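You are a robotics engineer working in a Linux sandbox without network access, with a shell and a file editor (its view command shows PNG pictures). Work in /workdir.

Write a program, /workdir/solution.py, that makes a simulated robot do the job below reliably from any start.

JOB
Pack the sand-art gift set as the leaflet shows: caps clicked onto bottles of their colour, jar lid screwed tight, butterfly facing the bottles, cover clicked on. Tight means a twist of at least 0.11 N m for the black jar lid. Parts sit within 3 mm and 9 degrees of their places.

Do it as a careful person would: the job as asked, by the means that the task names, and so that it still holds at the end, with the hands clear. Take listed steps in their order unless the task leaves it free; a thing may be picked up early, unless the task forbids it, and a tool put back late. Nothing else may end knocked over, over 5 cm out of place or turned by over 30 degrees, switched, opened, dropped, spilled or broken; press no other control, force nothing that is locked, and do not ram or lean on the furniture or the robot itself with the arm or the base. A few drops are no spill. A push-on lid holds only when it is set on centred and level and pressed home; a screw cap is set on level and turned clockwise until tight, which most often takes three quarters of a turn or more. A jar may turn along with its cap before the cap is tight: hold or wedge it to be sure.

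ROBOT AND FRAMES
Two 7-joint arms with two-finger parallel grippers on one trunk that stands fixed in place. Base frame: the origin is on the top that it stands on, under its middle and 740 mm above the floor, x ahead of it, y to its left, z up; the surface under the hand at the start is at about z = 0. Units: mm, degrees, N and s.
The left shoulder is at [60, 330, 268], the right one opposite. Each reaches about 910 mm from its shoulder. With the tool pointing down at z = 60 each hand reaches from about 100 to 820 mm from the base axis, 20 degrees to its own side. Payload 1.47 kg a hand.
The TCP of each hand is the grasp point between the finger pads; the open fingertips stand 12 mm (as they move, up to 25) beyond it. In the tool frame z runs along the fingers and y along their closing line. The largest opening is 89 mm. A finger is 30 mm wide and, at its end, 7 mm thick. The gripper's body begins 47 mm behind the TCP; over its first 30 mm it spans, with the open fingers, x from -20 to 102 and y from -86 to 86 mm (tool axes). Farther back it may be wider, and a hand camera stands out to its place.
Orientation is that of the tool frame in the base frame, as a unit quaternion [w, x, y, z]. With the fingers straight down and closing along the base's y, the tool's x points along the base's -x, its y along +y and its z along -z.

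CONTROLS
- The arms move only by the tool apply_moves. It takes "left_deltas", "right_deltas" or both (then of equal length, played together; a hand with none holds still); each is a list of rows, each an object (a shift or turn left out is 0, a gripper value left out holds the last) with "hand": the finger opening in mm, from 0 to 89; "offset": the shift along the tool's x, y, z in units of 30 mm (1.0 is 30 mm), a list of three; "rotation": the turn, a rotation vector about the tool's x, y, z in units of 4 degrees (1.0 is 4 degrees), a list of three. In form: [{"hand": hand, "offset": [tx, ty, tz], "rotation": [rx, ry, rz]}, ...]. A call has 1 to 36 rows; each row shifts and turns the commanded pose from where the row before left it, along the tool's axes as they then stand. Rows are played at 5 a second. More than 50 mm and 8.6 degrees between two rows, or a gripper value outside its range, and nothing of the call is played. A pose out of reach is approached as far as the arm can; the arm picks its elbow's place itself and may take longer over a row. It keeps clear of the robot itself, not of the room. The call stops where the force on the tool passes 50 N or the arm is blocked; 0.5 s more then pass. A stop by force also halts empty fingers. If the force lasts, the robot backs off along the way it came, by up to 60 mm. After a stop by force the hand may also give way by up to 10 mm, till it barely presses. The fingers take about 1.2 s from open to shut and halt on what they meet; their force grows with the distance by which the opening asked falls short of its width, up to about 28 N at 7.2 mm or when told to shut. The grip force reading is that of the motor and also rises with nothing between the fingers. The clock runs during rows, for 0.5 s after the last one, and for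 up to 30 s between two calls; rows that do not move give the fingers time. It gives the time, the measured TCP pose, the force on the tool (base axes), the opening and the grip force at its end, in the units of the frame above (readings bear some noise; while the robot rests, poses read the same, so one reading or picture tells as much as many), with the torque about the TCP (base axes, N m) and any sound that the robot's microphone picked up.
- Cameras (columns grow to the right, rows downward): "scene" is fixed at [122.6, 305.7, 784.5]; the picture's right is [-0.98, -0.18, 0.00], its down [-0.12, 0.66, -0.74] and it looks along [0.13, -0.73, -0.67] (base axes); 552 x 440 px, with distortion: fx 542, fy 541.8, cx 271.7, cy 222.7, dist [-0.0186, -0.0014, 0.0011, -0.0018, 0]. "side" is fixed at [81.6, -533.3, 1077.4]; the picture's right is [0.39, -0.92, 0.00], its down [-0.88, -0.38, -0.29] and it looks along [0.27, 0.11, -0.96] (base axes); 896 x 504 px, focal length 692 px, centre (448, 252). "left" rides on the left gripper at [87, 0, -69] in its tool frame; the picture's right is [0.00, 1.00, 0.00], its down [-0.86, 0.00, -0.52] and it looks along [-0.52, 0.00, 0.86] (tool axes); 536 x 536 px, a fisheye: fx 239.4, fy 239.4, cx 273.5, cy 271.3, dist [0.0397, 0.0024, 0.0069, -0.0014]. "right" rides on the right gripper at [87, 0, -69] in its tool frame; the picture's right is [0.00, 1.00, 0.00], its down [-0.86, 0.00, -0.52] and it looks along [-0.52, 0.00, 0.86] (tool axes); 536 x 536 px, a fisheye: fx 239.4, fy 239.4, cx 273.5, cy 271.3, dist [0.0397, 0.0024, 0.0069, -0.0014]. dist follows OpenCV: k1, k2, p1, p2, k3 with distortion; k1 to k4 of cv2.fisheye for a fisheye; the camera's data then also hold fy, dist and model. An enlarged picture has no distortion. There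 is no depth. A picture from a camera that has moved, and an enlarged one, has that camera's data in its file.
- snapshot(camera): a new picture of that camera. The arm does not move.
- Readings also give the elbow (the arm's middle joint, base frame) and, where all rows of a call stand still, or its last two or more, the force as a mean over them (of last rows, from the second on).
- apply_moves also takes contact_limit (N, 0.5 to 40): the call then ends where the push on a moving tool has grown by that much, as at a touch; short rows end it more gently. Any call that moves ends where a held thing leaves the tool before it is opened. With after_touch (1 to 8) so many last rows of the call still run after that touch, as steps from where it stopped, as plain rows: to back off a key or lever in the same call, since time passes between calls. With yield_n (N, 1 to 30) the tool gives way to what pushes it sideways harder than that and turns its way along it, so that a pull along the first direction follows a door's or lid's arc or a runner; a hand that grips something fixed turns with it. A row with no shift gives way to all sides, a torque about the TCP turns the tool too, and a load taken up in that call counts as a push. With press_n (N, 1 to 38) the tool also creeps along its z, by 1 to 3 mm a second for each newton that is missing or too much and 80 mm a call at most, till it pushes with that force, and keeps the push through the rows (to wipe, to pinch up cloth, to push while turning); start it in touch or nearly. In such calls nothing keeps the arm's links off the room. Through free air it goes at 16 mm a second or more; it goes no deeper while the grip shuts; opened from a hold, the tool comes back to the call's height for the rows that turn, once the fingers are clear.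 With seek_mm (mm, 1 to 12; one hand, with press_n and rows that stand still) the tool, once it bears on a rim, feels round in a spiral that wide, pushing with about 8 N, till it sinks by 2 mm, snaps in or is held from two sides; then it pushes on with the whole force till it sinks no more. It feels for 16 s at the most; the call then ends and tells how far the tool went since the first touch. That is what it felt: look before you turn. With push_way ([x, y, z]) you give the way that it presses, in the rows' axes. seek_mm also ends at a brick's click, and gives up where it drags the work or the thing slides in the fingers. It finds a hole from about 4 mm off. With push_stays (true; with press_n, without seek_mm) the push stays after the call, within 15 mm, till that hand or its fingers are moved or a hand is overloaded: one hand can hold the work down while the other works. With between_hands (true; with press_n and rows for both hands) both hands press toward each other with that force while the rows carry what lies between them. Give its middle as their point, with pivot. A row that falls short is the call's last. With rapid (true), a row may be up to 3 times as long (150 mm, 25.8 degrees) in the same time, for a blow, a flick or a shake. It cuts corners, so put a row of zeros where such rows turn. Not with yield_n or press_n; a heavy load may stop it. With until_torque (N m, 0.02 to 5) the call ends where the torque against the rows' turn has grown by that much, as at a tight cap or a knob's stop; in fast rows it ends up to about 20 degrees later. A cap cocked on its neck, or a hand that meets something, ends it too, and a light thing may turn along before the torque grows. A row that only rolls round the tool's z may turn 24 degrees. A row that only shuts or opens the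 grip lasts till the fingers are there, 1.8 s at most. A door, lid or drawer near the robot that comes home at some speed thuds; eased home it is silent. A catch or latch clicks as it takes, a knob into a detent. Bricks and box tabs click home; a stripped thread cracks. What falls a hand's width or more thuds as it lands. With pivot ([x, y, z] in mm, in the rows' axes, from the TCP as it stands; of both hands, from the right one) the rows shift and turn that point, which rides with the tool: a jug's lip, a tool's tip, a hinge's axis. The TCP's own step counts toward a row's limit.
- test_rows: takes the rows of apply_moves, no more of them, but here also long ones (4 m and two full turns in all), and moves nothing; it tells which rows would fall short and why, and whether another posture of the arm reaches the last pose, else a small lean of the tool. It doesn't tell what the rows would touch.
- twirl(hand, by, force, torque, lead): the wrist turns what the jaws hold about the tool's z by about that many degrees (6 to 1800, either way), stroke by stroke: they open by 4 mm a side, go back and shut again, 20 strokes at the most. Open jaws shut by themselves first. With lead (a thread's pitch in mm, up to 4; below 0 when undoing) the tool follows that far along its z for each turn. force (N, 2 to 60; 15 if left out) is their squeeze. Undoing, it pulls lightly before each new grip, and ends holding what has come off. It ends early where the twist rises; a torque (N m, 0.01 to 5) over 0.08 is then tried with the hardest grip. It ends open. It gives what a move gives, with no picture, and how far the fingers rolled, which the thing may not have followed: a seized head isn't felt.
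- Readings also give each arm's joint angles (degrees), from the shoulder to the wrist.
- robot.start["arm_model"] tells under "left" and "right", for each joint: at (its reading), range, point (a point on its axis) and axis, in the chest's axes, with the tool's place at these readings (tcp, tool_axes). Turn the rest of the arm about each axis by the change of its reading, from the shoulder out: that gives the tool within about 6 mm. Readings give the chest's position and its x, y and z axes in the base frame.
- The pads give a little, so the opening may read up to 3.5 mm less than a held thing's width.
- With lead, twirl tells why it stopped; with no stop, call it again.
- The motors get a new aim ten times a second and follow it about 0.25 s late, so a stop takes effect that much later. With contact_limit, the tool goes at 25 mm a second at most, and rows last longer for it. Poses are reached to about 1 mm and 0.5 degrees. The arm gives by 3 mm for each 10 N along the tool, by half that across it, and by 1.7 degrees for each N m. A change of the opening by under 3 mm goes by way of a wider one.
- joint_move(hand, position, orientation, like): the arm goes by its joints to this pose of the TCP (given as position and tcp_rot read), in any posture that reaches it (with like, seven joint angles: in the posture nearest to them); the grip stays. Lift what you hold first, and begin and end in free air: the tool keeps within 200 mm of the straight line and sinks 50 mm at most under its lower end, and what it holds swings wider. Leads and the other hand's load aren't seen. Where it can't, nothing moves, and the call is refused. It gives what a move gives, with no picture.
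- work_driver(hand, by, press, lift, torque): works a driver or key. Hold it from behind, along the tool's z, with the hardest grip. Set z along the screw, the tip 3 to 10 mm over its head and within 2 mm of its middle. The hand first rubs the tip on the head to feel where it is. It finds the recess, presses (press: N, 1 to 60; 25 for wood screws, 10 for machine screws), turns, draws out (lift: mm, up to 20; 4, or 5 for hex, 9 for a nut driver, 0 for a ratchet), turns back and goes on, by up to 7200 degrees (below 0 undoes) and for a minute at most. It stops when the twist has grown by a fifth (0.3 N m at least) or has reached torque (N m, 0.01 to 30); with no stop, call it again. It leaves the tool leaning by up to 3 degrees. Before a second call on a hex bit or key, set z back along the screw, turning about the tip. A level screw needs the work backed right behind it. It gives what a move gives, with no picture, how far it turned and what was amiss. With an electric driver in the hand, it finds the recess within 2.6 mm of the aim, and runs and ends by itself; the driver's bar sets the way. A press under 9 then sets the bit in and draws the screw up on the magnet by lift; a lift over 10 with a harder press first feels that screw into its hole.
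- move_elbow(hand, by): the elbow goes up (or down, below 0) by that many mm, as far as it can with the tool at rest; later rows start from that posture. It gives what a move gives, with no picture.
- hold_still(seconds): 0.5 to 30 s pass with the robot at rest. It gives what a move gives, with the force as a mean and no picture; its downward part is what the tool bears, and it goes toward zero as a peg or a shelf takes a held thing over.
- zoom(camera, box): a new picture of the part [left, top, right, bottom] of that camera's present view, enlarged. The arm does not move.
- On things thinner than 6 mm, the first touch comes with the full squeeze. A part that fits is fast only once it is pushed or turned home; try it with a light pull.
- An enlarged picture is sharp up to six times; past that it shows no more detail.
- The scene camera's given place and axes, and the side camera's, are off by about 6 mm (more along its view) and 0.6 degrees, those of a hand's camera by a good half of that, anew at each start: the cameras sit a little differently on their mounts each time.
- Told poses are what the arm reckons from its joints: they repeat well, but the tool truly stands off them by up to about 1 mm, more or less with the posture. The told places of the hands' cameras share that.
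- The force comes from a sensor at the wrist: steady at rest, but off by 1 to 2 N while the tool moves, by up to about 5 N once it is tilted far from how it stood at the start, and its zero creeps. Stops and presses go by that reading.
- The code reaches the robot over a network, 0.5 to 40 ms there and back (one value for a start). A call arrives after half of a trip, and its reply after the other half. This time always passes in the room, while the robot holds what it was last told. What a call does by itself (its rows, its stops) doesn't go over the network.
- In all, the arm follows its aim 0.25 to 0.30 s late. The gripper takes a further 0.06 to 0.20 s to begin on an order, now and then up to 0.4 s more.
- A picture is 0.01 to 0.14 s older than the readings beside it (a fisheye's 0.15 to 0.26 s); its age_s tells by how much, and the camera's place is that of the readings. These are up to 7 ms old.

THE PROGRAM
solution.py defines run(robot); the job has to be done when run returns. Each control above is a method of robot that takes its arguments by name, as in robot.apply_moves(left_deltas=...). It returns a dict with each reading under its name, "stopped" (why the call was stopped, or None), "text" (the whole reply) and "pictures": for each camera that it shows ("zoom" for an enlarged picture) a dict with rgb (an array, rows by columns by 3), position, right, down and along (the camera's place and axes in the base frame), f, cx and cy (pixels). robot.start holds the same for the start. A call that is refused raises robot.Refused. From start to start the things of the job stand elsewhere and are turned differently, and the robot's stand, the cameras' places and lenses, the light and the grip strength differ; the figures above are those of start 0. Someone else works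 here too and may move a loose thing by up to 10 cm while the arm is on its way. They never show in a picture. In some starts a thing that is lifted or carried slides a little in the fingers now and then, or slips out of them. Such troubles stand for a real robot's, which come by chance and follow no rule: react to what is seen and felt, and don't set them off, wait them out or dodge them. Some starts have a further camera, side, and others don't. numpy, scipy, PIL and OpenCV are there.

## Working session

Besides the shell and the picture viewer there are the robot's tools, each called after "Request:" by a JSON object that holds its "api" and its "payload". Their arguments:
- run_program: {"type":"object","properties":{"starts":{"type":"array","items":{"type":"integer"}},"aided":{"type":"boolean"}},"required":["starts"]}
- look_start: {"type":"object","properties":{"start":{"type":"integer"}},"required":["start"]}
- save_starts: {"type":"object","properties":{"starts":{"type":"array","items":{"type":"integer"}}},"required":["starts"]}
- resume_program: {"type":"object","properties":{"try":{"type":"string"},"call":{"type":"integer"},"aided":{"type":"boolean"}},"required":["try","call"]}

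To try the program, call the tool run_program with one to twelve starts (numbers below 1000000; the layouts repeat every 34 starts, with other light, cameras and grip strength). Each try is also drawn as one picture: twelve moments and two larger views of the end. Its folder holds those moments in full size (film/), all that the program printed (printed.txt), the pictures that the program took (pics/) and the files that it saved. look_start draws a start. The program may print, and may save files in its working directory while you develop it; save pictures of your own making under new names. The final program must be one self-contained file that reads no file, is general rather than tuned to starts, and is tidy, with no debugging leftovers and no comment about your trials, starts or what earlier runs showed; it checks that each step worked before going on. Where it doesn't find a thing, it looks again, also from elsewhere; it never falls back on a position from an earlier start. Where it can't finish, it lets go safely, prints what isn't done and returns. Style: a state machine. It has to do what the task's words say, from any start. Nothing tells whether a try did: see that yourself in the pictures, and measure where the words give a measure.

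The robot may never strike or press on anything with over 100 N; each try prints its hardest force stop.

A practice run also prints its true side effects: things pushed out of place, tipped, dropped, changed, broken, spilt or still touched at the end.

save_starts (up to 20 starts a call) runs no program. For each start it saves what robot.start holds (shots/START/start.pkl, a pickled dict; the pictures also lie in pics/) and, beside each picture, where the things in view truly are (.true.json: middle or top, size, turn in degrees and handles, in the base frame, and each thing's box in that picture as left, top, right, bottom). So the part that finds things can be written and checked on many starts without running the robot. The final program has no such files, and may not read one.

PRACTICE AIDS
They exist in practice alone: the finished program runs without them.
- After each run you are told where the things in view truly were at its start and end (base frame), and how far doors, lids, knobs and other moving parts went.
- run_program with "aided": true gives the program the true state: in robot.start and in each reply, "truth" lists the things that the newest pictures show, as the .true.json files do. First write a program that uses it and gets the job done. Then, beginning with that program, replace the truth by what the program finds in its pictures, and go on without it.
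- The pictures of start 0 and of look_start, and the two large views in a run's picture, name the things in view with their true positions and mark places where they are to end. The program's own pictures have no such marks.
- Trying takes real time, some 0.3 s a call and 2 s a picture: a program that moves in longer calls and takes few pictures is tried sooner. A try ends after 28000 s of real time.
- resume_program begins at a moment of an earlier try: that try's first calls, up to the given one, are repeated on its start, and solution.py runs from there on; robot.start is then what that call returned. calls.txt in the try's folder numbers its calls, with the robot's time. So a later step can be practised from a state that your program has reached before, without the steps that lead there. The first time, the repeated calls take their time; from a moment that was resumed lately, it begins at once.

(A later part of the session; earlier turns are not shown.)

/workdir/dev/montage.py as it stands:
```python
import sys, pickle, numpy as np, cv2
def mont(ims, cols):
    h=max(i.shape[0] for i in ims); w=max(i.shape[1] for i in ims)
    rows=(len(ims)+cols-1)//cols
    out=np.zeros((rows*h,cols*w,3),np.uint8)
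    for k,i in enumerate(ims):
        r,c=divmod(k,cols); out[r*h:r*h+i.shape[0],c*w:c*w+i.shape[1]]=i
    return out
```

View /workdir/view/scene0.png

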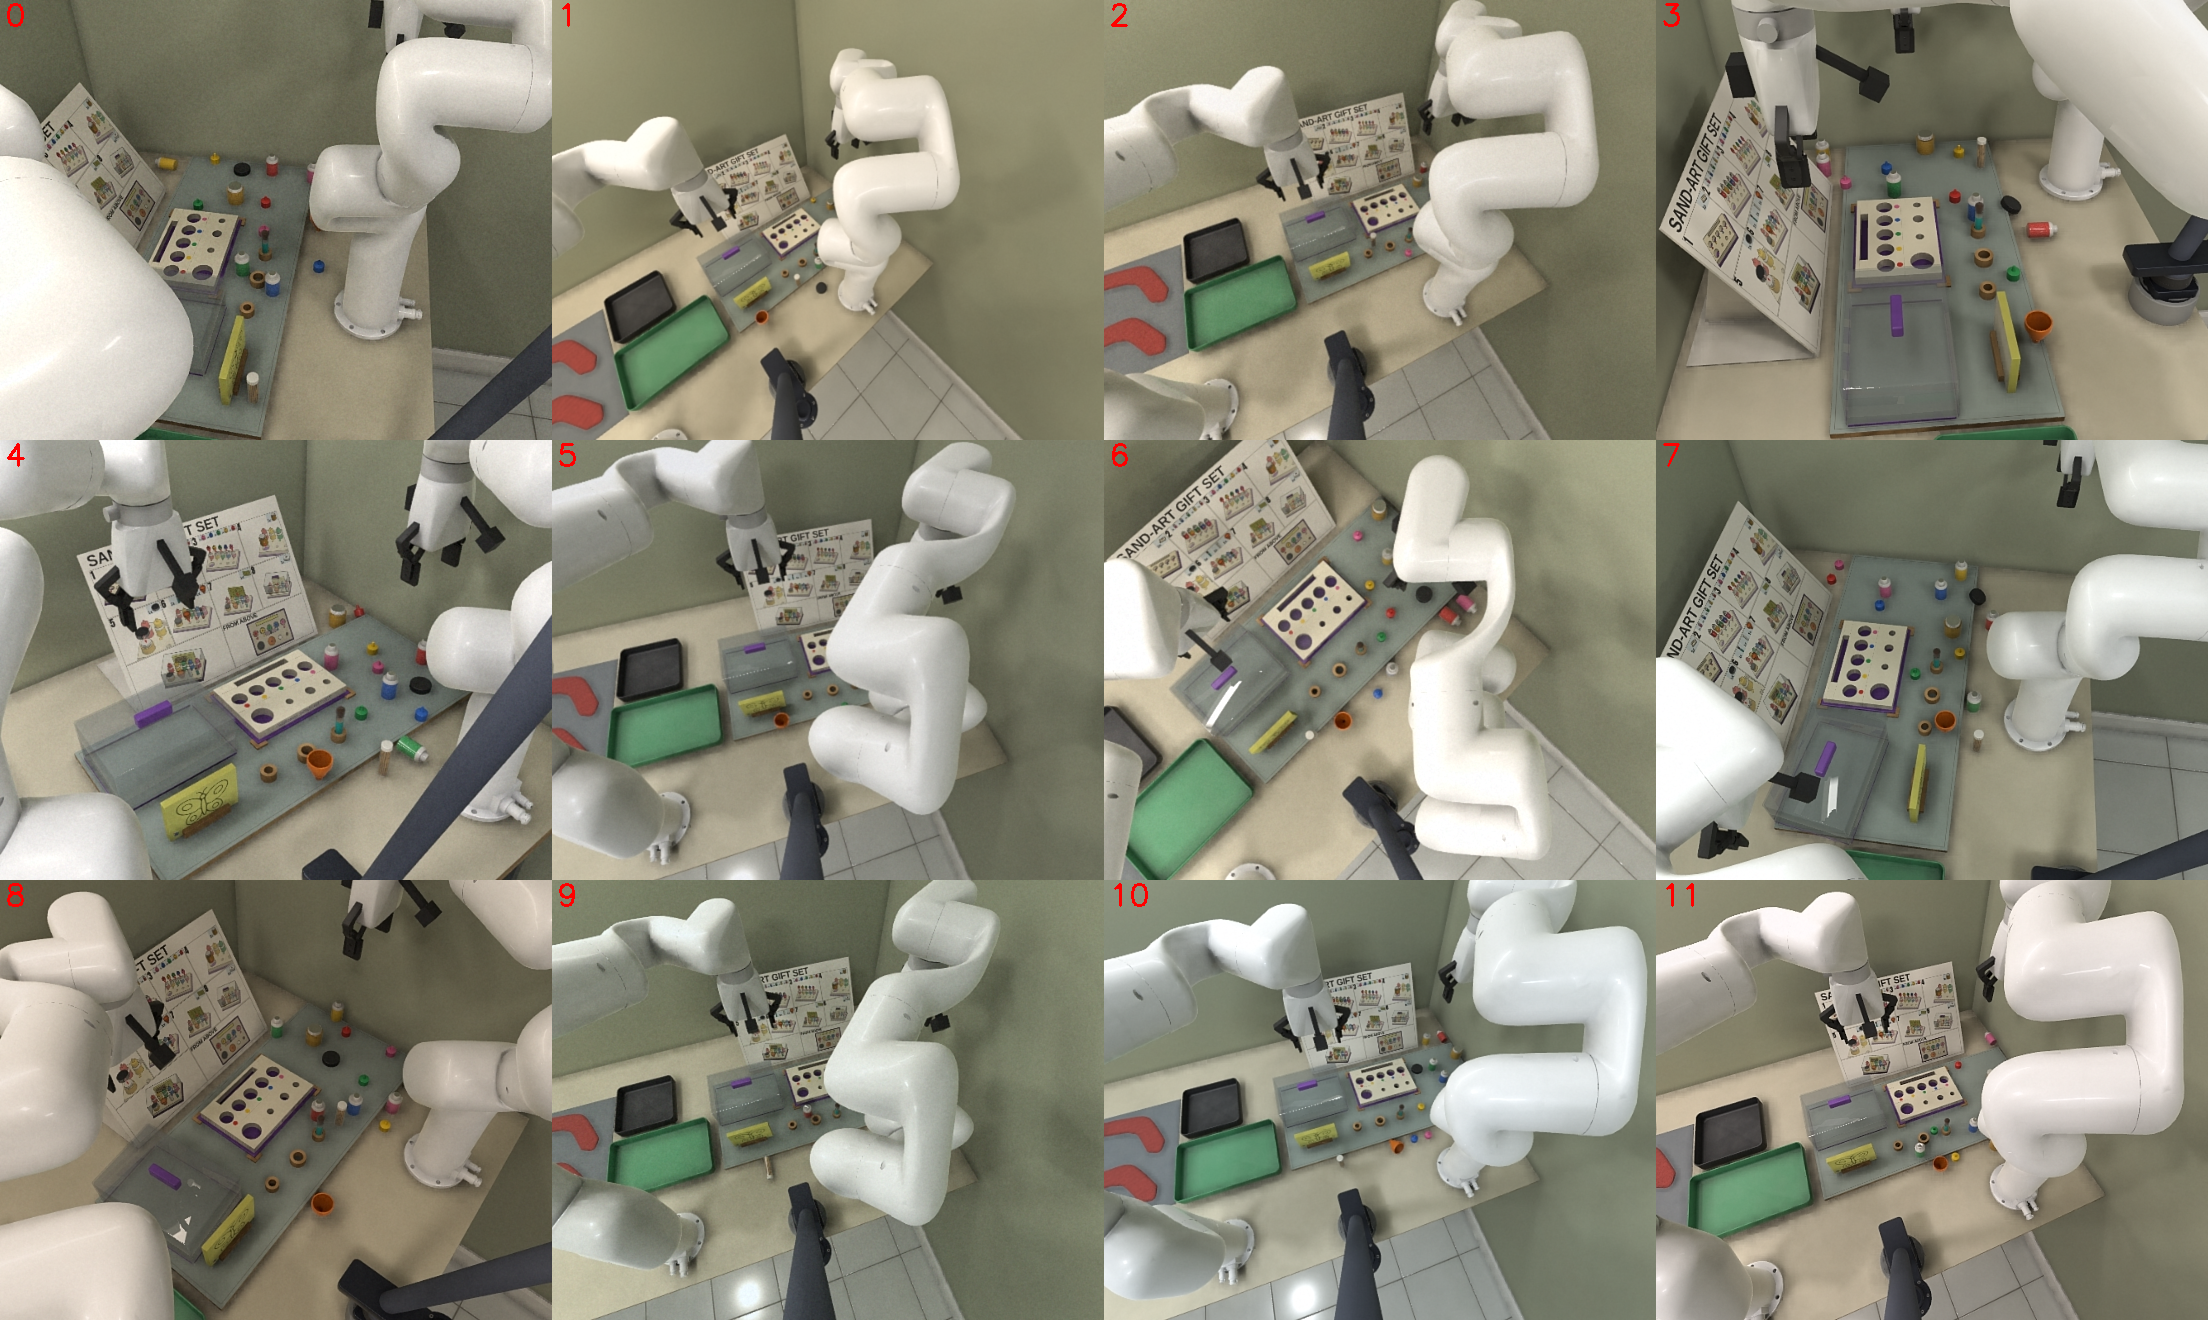

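View /workdir/view/scene12.png

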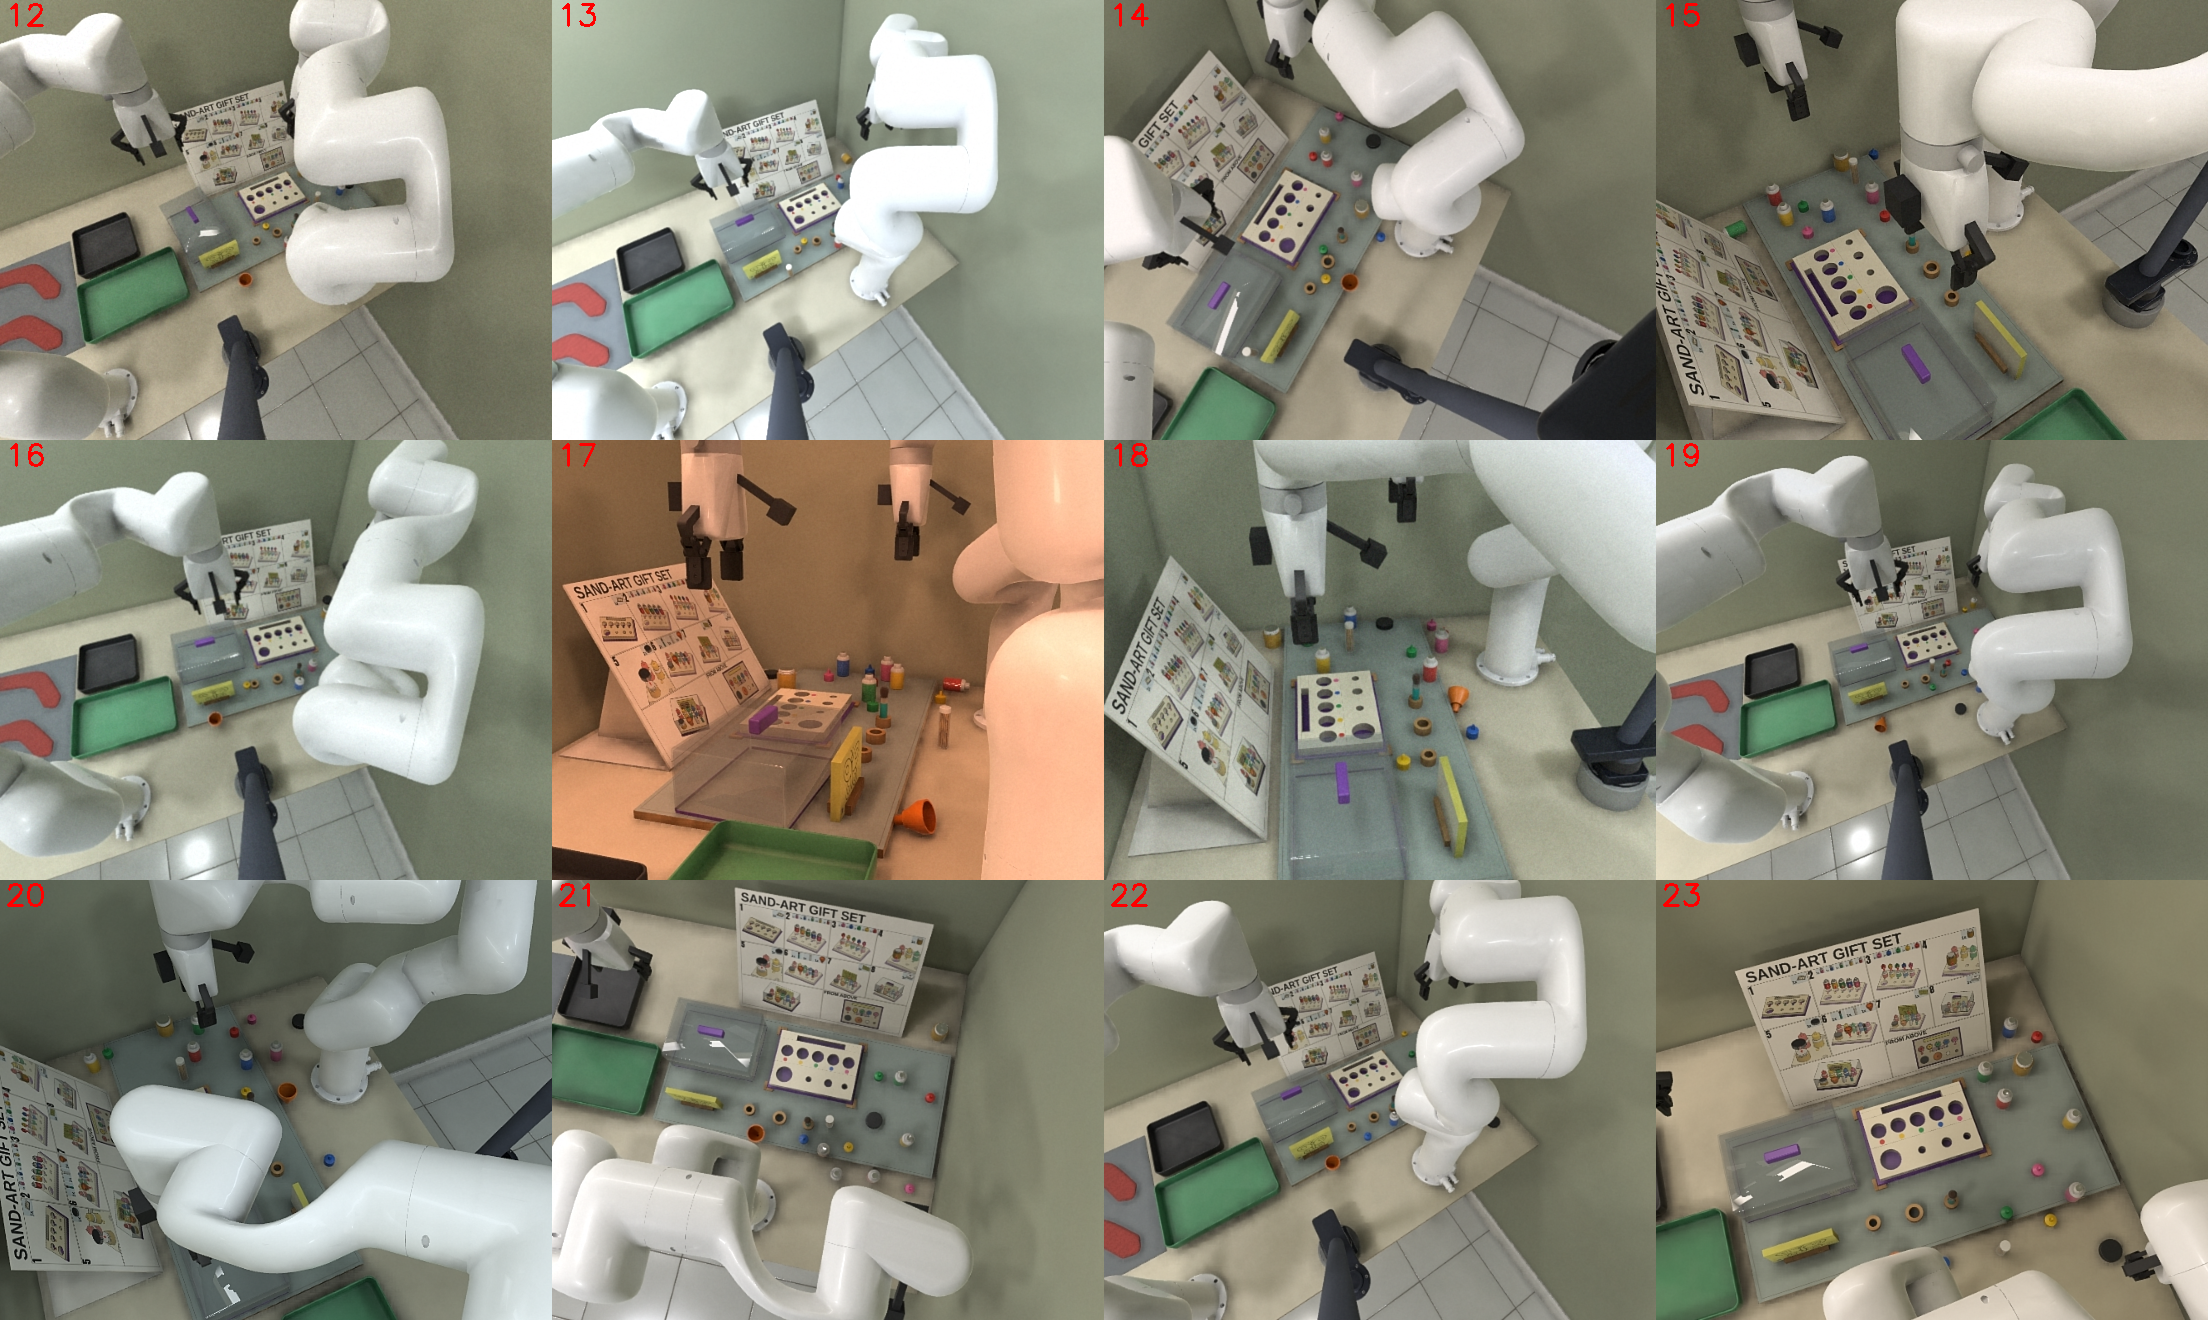

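```bash
cd /workdir; cat > dev/truth.py <<'E'
import json,glob
def truth(i):
    T={}
    for f in sorted(glob.glob(f'/workdir/shots/{i}/pics/*.true.json')):
        for t in json.load(open(f))['things']: T[t['name']]=t
    return T
E
python3 - <<'E'
import sys; sys.path.insert(0,'dev')
from truth import *
import numpy as np
A={i:truth(i) for i in range(34)}
names=sorted({n for T in A.values() for n in T})
print(names)
for n in names:
    c=np.array([T[n]['centre'] for T in A.values() if n in T])
    print(n,len(c),c.min(0),c.max(0),{tuple(T[n]['size']) for T in A.values() if n in T})
    print('   tilted:',[(i,T[n]['tilt'],T[n]['yaw'],T[n]['centre']) for i,T in A.items() if n in T and T[n]['tilt']>3])
for n in ['butterfly card pack','teal brush']:
    print(n,[(i,T[n]['centre'],T[n]['yaw']) for i,T in A.items() if n in T])
print({k for T in A.values() for t in T.values() for k in t})
E
```

```text
['black jar lid', 'blue nozzle cap', 'blue sand bottle', 'butterfly card pack', 'glitter jar', 'green nozzle cap', 'green sand bottle', 'orange funnel', 'pink nozzle cap', 'pink sand bottle', 'red nozzle cap', 'red sand bottle', 'stick tube', 'teal brush', 'yellow nozzle cap', 'yellow sand bottle']
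black jar lid 34 [  66. -693.    6.] [ 572. -232.   18.] {(40.0, 40.0, 12.0)}
   tilted: [(3, 27, 52.0, [197.0, -250.0, 14.0]), (7, 33, 87.0, [201.0, -633.0, 16.0]), (11, 31, 147.0, [200.0, -410.0, 16.0]), (30, 35, 41.0, [202.0, -407.0, 16.0]), (33, 33, -175.0, [201.0, -428.0, 16.0])]
blue nozzle cap 34 [ 140. -631.    9.] [ 512. -141.   25.] {(22.0, 22.0, 25.0)}
   tilted: [(11, 90, 115.0, [186.0, -540.0, 11.0]), (16, 35, 77.0, [190.0, -379.0, 16.0]), (28, 127, 103.0, [168.0, -265.0, 9.0])]
blue sand bottle 34 [ 124. -698.   14.] [ 571. -213.   39.] {(28.0, 28.0, 53.0)}
   tilted: [(14, 90, -93.0, [124.0, -460.0, 14.0])]
butterfly card pack 34 [ 221. -155.   51.] [271.  95.  51.] {(118.0, 12.0, 77.0)}
   tilted: []
glitter jar 34 [ 167. -716.   19.] [ 569. -310.   33.] {(38.0, 38.0, 42.0)}
   tilted: [(13, 90, -89.0, [569.0, -588.0, 19.0])]
green nozzle cap 34 [ 166. -595.    9.] [548. -64.  25.] {(22.0, 22.0, 25.0)}
   tilted: [(12, 90, 95.0, [175.0, -423.0, 11.0]), (27, 127, -57.0, [171.0, -477.0, 9.0]), (32, 127, 18.0, [169.0, -203.0, 9.0])]
green sand bottle 34 [ 124. -617.   14.] [ 559. -131.   39.] {(28.0, 28.0, 53.0)}
   tilted: [(4, 90, 96.0, [172.0, -304.0, 14.0]), (15, 90, -87.0, [559.0, -564.0, 14.0])]
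orange funnel 34 [ 148. -535.   14.] [397.  73.  34.] {(40.0, 40.0, 44.0)}
   tilted: [(10, 68, 55.0, [184.0, -173.0, 14.0]), (17, 68, 84.0, [184.0, 73.0, 14.0]), (18, 67, -35.0, [193.0, -222.0, 14.0]), (19, 67, 71.0, [172.0, 33.0, 14.0]), (31, 68, 95.0, [173.0, -155.0, 14.0])]
pink nozzle cap 34 [ 162. -699.   13.] [ 547. -181.   25.] {(22.0, 22.0, 25.0)}
   tilted: []
pink sand bottle 34 [ 155. -686.   14.] [ 564. -275.   39.] {(28.0, 28.0, 53.0)}
   tilted: [(6, 90, -89.0, [168.0, -485.0, 14.0]), (11, 90, 91.0, [564.0, -528.0, 14.0]), (12, 90, 94.0, [155.0, -622.0, 14.0])]
red nozzle cap 34 [ 163. -702.   13.] [ 567. -245.   25.] {(22.0, 22.0, 25.0)}
   tilted: [(4, 36, 78.0, [532.0, -526.0, 17.0])]
red sand bottle 34 [ 154. -698.   14.] [557. -88.  39.] {(28.0, 28.0, 53.0)}
   tilted: [(3, 90, 89.0, [154.0, -175.0, 14.0]), (6, 90, 98.0, [175.0, -433.0, 14.0]), (10, 90, 91.0, [557.0, -513.0, 14.0]), (17, 90, -97.0, [163.0, -497.0, 14.0]), (22, 90, 90.0, [180.0, -388.0, 14.0])]
stick tube 34 [ 163. -580.    9.] [380. 104.  46.] {(18.0, 18.0, 68.0)}
   tilted: [(9, 90, 89.0, [172.0, 72.0, 9.0])]
teal brush 34 [ 221. -425.   47.] [ 271. -175.   47.] {(16.0, 16.0, 70.0)}
   tilted: []
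yellow nozzle cap 34 [ 179. -719.   11.] [539. -56.  25.] {(22.0, 22.0, 25.0)}
   tilted: [(28, 90, -92.0, [187.0, -58.0, 11.0])]
yellow sand bottle 34 [ 157. -693.   14.] [ 570. -305.   39.] {(28.0, 28.0, 53.0)}
   tilted: [(0, 90, -97.0, [569.0, -690.0, 14.0]), (4, 90, 83.0, [157.0, -468.0, 14.0]), (28, 90, 90.0, [163.0, -339.0, 14.0]), (32, 90, 97.0, [545.0, -524.0, 14.0])]
butterfly card pack [(0, [271.0, -155.0, 51.0], -90.0), (1, [271.0, -55.0, 51.0], -90.0), (2, [271.0, -55.0, 51.0], -90.0), (3, [271.0, 95.0, 51.0], -90.0), (4, [271.0, 45.0, 51.0], -90.0), (5, [271.0, 45.0, 51.0], -90.0), (6, [271.0, 45.0, 51.0], -90.0), (7, [271.0, -155.0, 51.0], -90.0), (8, [271.0, 45.0, 51.0], -90.0), (9, [271.0, 95.0, 51.0], -90.0), (10, [271.0, 45.0, 51.0], -90.0), (11, [271.0, 45.0, 51.0], -90.0), (12, [271.0, -55.0, 51.0], -90.0), (13, [271.0, -55.0, 51.0], -90.0), (14, [221.0, 45.0, 51.0], -90.0), (15, [271.0, -55.0, 51.0], -90.0), (16, [271.0, 45.0, 51.0], -90.0), (17, [271.0, 45.0, 51.0], -90.0), (18, [271.0, 45.0, 51.0], -90.0), (19, [271.0, 45.0, 51.0], -90.0), (20, [271.0, -55.0, 51.0], -90.0), (21, [271.0, -155.0, 51.0], -90.0), (22, [271.0, -55.0, 51.0], -90.0), (23, [271.0, -155.0, 51.0], -90.0), (24, [271.0, -5.0, 51.0], -90.0), (25, [271.0, -155.0, 51.0], -90.0), (26, [271.0, -5.0, 51.0], -90.0), (27, [271.0, 45.0, 51.0], -90.0), (28, [271.0, 45.0, 51.0], -90.0), (29, [271.0, 45.0, 51.0], -90.0), (30, [271.0, 95.0, 51.0], -90.0), (31, [271.0, -55.0, 51.0], -90.0), (32, [271.0, 45.0, 51.0], -90.0), (33, [271.0, 45.0, 51.0], -90.0)]
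teal brush [(0, [271.0, -425.0, 47.0], -90.0), (1, [271.0, -325.0, 47.0], -90.0), (2, [271.0, -325.0, 47.0], -90.0), (3, [271.0, -175.0, 47.0], -90.0), (4, [271.0, -225.0, 47.0], -90.0), (5, [271.0, -225.0, 47.0], -90.0), (6, [271.0, -225.0, 47.0], -90.0), (7, [271.0, -425.0, 47.0], -90.0), (8, [271.0, -225.0, 47.0], -90.0), (9, [271.0, -175.0, 47.0], -90.0), (10, [271.0, -225.0, 47.0], -90.0), (11, [271.0, -225.0, 47.0], -90.0), (12, [271.0, -325.0, 47.0], -90.0), (13, [271.0, -325.0, 47.0], -90.0), (14, [221.0, -225.0, 47.0], -90.0), (15, [271.0, -325.0, 47.0], -90.0), (16, [271.0, -225.0, 47.0], -90.0), (17, [271.0, -225.0, 47.0], -90.0), (18, [271.0, -225.0, 47.0], -90.0), (19, [271.0, -225.0, 47.0], -90.0), (20, [271.0, -325.0, 47.0], -90.0), (21, [271.0, -425.0, 47.0], -90.0), (22, [271.0, -325.0, 47.0], -90.0), (23, [271.0, -425.0, 47.0], -90.0), (24, [271.0, -275.0, 47.0], -90.0), (25, [271.0, -425.0, 47.0], -90.0), (26, [271.0, -275.0, 47.0], -90.0), (27, [271.0, -225.0, 47.0], -90.0), (28, [271.0, -225.0, 47.0], -90.0), (29, [271.0, -225.0, 47.0], -90.0), (30, [271.0, -175.0, 47.0], -90.0), (31, [271.0, -325.0, 47.0], -90.0), (32, [271.0, -225.0, 47.0], -90.0), (33, [271.0, -225.0, 47.0], -90.0)]
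{'box', 'name', 'size', 'tilt', 'centre', 'yaw', 'foot_top_z'}
```

Request:
{"api": "look_start", "payload": {"start": 23}}

```text
time_s: 0.0
left_position: [463.0, -12.1, 322.8]
left_tcp_rot: [0.0, -0.001, 1.0, 0.0]
left_contact_force: [0.0, 0.0, 0.0]
left_torque: [0.0, 0.0, 0.0]
left_gripper_width: 88.9
left_grip_force: 0.0
left_joint angles: [33.4, 10.0, 7.7, 89.2, -1.4, 80.9, -138.7]
left_elbow: [141.0, 267.9, 548.0]
right_position: [66.1, -623.5, 347.7]
right_tcp_rot: [0.0, 0.0, 1.0, 0.0]
right_contact_force: [0.0, 0.0, 0.0]
right_torque: [0.0, 0.0, 0.0]
right_gripper_width: 88.9
right_grip_force: 0.0
right_joint angles: [-82.2, -35.9, -4.5, 128.9, -2.6, 86.9, 94.2]
right_elbow: [38.0, -202.1, 535.9]
chest position: [-0.0, 0.0, 267.9]
chest axes: [[1.0, 0.0, 0.0], [0.0, 1.0, 0.0], [0.0, 0.0, 1.0]]
pictures: runs/003_start23/pics/000_scene.png, runs/003_start23/pics/000_right.png, runs/003_start23/pics/000_left.png, runs/003_start23/pics/000_side.png
```

```bash
cd /workdir; cat > solution.py <<'E'
import numpy as np, cv2
def run(robot):
    print([m for m in dir(robot) if not m.startswith('_')])
    r=robot.zoom(camera="scene", box=[70,20,350,240])
    print({k:v for k,v in r.items() if k not in('pictures',)})
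    print({k:(v if k!='rgb' else v.shape) for k,v in r['pictures']['zoom'].items()})
    for b in ([80,70,150,140+0],[140,60,210,130],[200,50,270,120],[260,40,340,120],[90,125,170,200],[150,110,220,180],[210,100,280,170],[260,90,340,160],[110,160,220,235],[220,135,335,205],[190,180,350,310]):
        r=robot.zoom(camera="scene", box=b)
E
```

```text
(no output)
```

Request:
{"api": "run_program", "payload": {"starts": [23], "aided": true}}

```text
start 23: the program ran to its end; ended at 0 s after 12 calls; force stops 0; side effects: none; picture: runs/004_start23/film.png
truly, at the start (base frame, mm): red sand bottle middle [425.0, -583.0, 39.0], turned 39.0 degrees; yellow sand bottle middle [347.0, -691.0, 39.0], turned -69.0 degrees; green sand bottle middle [489.0, -567.0, 39.0], turned -154.0 degrees; blue sand bottle middle [571.0, -652.0, 27.0], turned -115.0 degrees; pink sand bottle middle [216.0, -641.0, 39.0], turned 40.0 degrees; glitter jar middle [484.0, -645.0, 33.0], turned 158.0 degrees; orange funnel middle [193.0, -300.0, 22.0], turned 9.0 degrees; stick tube middle [163.0, -483.0, 34.0], turned -124.0 degrees; teal brush middle [271.0, -425.0, 47.0], turned -90.0 degrees; butterfly card pack middle [271.0, -155.0, 51.0], turned -90.0 degrees; red nozzle cap middle [541.0, -702.0, 13.0], turned -35.0 degrees; yellow nozzle cap middle [185.0, -586.0, 13.0], turned 93.0 degrees; green nozzle cap middle [221.0, -513.0, 25.0], turned -24.0 degrees; blue nozzle cap middle [173.0, -378.0, 13.0], turned -63.0 degrees; pink nozzle cap middle [277.0, -596.0, 25.0], turned 155.0 degrees; black jar lid middle [102.0, -669.0, 6.0], turned -176.0 degrees
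truly, at the end (base frame, mm): red sand bottle middle [425.0, -583.0, 39.0], turned 39.0 degrees; yellow sand bottle middle [347.0, -691.0, 39.0], turned -69.0 degrees; green sand bottle middle [489.0, -567.0, 39.0], turned -154.0 degrees; blue sand bottle middle [571.0, -652.0, 27.0], turned -115.0 degrees; pink sand bottle middle [216.0, -641.0, 39.0], turned 40.0 degrees; glitter jar middle [484.0, -645.0, 33.0], turned 158.0 degrees; orange funnel middle [193.0, -300.0, 22.0], turned 9.0 degrees; stick tube middle [163.0, -483.0, 34.0], turned -124.0 degrees; teal brush middle [271.0, -425.0, 47.0], turned -90.0 degrees; butterfly card pack middle [271.0, -155.0, 51.0], turned -90.0 degrees; red nozzle cap middle [541.0, -702.0, 13.0], turned -35.0 degrees; yellow nozzle cap middle [185.0, -586.0, 13.0], turned 93.0 degrees; green nozzle cap middle [221.0, -513.0, 25.0], turned -24.0 degrees; blue nozzle cap middle [173.0, -378.0, 13.0], turned -63.0 degrees; pink nozzle cap middle [277.0, -596.0, 25.0], turned 155.0 degrees; black jar lid middle [102.0, -669.0, 6.0], turned -176.0 degrees
tre': [425.0, -583.0, 39.0], 'size': [28.0, 28.0, 53.0], 'yaw': 39.0, 'tilt': 0, 'foot_top_z': [12.0, 65.0]}, {'name': 'yellow sand bottle', 'centre': [347.0, -691.0, 39.0], 'size': [28.0, 28.0, 53.0], 'yaw': -69.0, 'tilt': 0, 'foot_top_z': [12.0, 65.0]}, {'name': 'green sand bottle', 'centre': [489.0, -567.0, 39.0], 'size': [28.0, 28.0, 53.0], 'yaw': -154.0, 'tilt': 0, 'foot_top_z': [12.0, 65.0]}, {'name': 'blue sand bottle', 'centre': [571.0, -652.0, 27.0], 'size': [28.0, 28.0, 53.0], 'yaw': -115.0, 'tilt': 0, 'foot_top_z': [0.0, 53.0]}, {'name': 'pink sand bottle', 'centre': [216.0, -641.0, 39.0], 'size': [28.0, 28.0, 53.0], 'yaw': 40.0, 'tilt': 0, 'foot_top_z': [12.0, 65.0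]}, {'name': 'glitter jar', 'centre': [484.0, -645.0, 33.0], 'size': [38.0, 38.0, 42.0], 'yaw': 158.0, 'tilt': 0, 'foot_top_z': [12.0, 55.0]}, {'name': 'orange funnel', 'centre': [193.0, -300.0, 22.0], 'size': [40.0, 40.0, 44.0], 'yaw': 9.0, 'tilt': 0, 'foot_top_z': [0.0, 44.0]}, {'name': 'stick tube', 'centre': [163.0, -483.0, 34.0], 'size': [18.0, 18.0, 68.0], 'yaw': -124.0, 'tilt': 0, 'foot_top_z': [0.0, 68.0]}, {'name': 'teal brush', 'centre': [271.0, -425.0, 47.0], 'size': [16.0, 16.0, 70.0], 'yaw': -90.0, 'tilt': 0, 'foot_top_z': [12.0, 82.0]}, {'name': 'butterfly card pack', 'centre': [271.0, -155.0, 51.0], 'size': [118.0, 12.0, 77.0], 'yaw': -90.0, 'tilt': 0, 'foot_top_z': [12.0, 89.0]}, {'name': 'red nozzle cap', 'centre': [541.0, -702.0, 13.0], 'size': [22.0, 22.0, 25.0], 'yaw': -35.0, 'tilt': 0, 'foot_top_z': [0.0, 25.0]}, {'name': 'yellow nozzle cap', 'centre': [185.0, -586.0, 13.0], 'size': [22.0, 22.0, 25.0], 'yaw': 93.0, 'tilt': 0, 'foot_top_z': [0.0, 25.0]}, {'name': 'green nozzle cap', 'centre': [221.0, -513.0, 25.0], 'size': [22.0, 22.0, 25.0], 'yaw': -24.0, 'tilt': 0, 'foot_top_z': [12.0, 37.0]}, {'name': 'blue nozzle cap', 'centre': [173.0, -378.0, 13.0], 'size': [22.0, 22.0, 25.0], 'yaw': -63.0, 'tilt': 0, 'foot_top_z': [0.0, 25.0]}, {'name': 'pink nozzle cap', 'centre': [277.0, -596.0, 25.0], 'size': [22.0, 22.0, 25.0], 'yaw': 155.0, 'tilt': 0, 'foot_top_z': [12.0, 37.0]}, {'name': 'black jar lid', 'centre': [102.0, -669.0, 6.0], 'size': [40.0, 40.0, 12.0], 'yaw': -176.0, 'tilt': 0, 'foot_top_z': [0.0, 12.0]}]}
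{'position': array([  68.9, -308.7, 1083.3]), 'right': array([-0.3076, -0.9515,  0.    ]), 'down': array([-0.8846,  0.286 , -0.3685]), 'along': array([ 0.3506, -0.1133, -0.9296]), 'f': 1152.6, 'cx': 397.2, 'cy': 404.5, 'age_s': 0.04, 'rgb': (443, 552, 3)}
```

```bash
cd /workdir; ls -R runs | head -80; cat runs/004_start23/calls.txt; head -c 1500 runs/004_start23/printed.txt; python3 - <<'E'
import sys; sys.path.insert(0,'dev')
from montage import *
import glob
fs=sorted(glob.glob('runs/004_start23/pics/*zoom*.png'))
print(fs)
cv2.imwrite('view/a.png',mont([cv2.imread(f) for f in fs],4))
E
```

```text
runs:
003_start23
004_start23

runs/003_start23:
pics

runs/003_start23/pics:
000_left.json
000_left.png
000_right.json
000_right.png
000_scene.json
000_scene.png
000_side.json
000_side.png

runs/004_start23:
calls.txt
film
film.png
pics
printed.txt
solution.py

runs/004_start23/film:
00_0s.png
01_0s.png
02_0s.png
03_0s.png
04_0s.png
05_0s.png
06_0s.png
07_0s.png
08_0s.png
09_0s.png
10_0s.png
11_0s.png

runs/004_start23/pics:
000_left.json
000_left.png
000_right.json
000_right.png
000_scene.json
000_scene.png
000_side.json
000_side.png
001_zoom.json
001_zoom.png
002_zoom.json
002_zoom.png
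003_zoom.json
003_zoom.png
004_zoom.json
004_zoom.png
005_zoom.json
005_zoom.png
006_zoom.json
006_zoom.png
007_zoom.json
007_zoom.png
008_zoom.json
008_zoom.png
009_zoom.json
009_zoom.png
010_zoom.json
010_zoom.png
011_zoom.json
011_zoom.png
012_zoom.json
012_zoom.png
1 0.1 s zoom
2 0.1 s zoom
3 0.1 s zoom
4 0.1 s zoom
5 0.1 s zoom
6 0.1 s zoom
7 0.1 s zoom
8 0.1 s zoom
9 0.1 s zoom
10 0.1 s zoom
11 0.1 s zoom
12 0.1 s zoom
['Refused', 'start']
{'stopped': None, 'text': '1.96 times; it has an f, cx and cy of its own', '1.96 times; it has an f, cx and cy of its own': '', 'truth': [{'name': 'red sand bottle', 'centre': [425.0, -583.0, 39.0], 'size': [28.0, 28.0, 53.0], 'yaw': 39.0, 'tilt': 0, 'foot_top_z': [12.0, 65.0]}, {'name': 'yellow sand bottle', 'centre': [347.0, -691.0, 39.0], 'size': [28.0, 28.0, 53.0], 'yaw': -69.0, 'tilt': 0, 'foot_top_z': [12.0, 65.0]}, {'name': 'green sand bottle', 'centre': [489.0, -567.0, 39.0], 'size': [28.0, 28.0, 53.0], 'yaw': -154.0, 'tilt': 0, 'foot_top_z': [12.0, 65.0]}, {'name': 'blue sand bottle', 'centre': [571.0, -652.0, 27.0], 'size': [28.0, 28.0, 53.0], 'yaw': -115.0, 'tilt': 0, 'foot_top_z': [0.0, 53.0]}, {'name': 'pink sand bottle', 'centre': [216.0, -641.0, 39.0], 'size': [28.0, 28.0, 53.0], 'yaw': 40.0, 'tilt': 0, 'foot_top_z': [12.0, 65.0]}, {'name': 'glitter jar', 'centre': [484.0, -645.0, 33.0], 'size': [38.0, 38.0, 42.0], 'yaw': 158.0, 'tilt': 0, 'foot_top_z': [12.0, 55.0]}, {'name': 'orange funnel', 'centre': [193.0, -300.0, 22.0], 'size': [40.0, 40.0, 44.0], 'yaw': 9.0, 'tilt': 0, 'foot_top_z': [0.0, 44.0]}, {'name': 'stick tube', 'centre': [163.0, -483.0, 34.0], 'size': [18.0, 18.0, 68.0], 'yaw': -124.0, 'tilt': 0, 'foot_top_z': [0.0, 68.0]}, {'name': 'teal brush', 'centre': [271.0, -425.0, 47.0], 'size': [16.0, 16.0,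 70.0], 'yaw': -90.0, 'tilt': 0, 'foot_top_z': [12.0, 82.0]}, {'name': 'butterfly card pack', 'centre': [271.0, -155.0, 51.0], 's['runs/004_start23/pics/001_zoom.png', 'runs/004_start23/pics/002_zoom.png', 'runs/004_start23/pics/003_zoom.png', 'runs/004_start23/pics/004_zoom.png', 'runs/004_start23/pics/005_zoom.png', 'runs/004_start23/pics/006_zoom.png', 'runs/004_start23/pics/007_zoom.png', 'runs/004_start23/pics/008_zoom.png', 'runs/004_start23/pics/009_zoom.png', 'runs/004_start23/pics/010_zoom.png', 'runs/004_start23/pics/011_zoom.png', 'runs/004_start23/pics/012_zoom.png']
```

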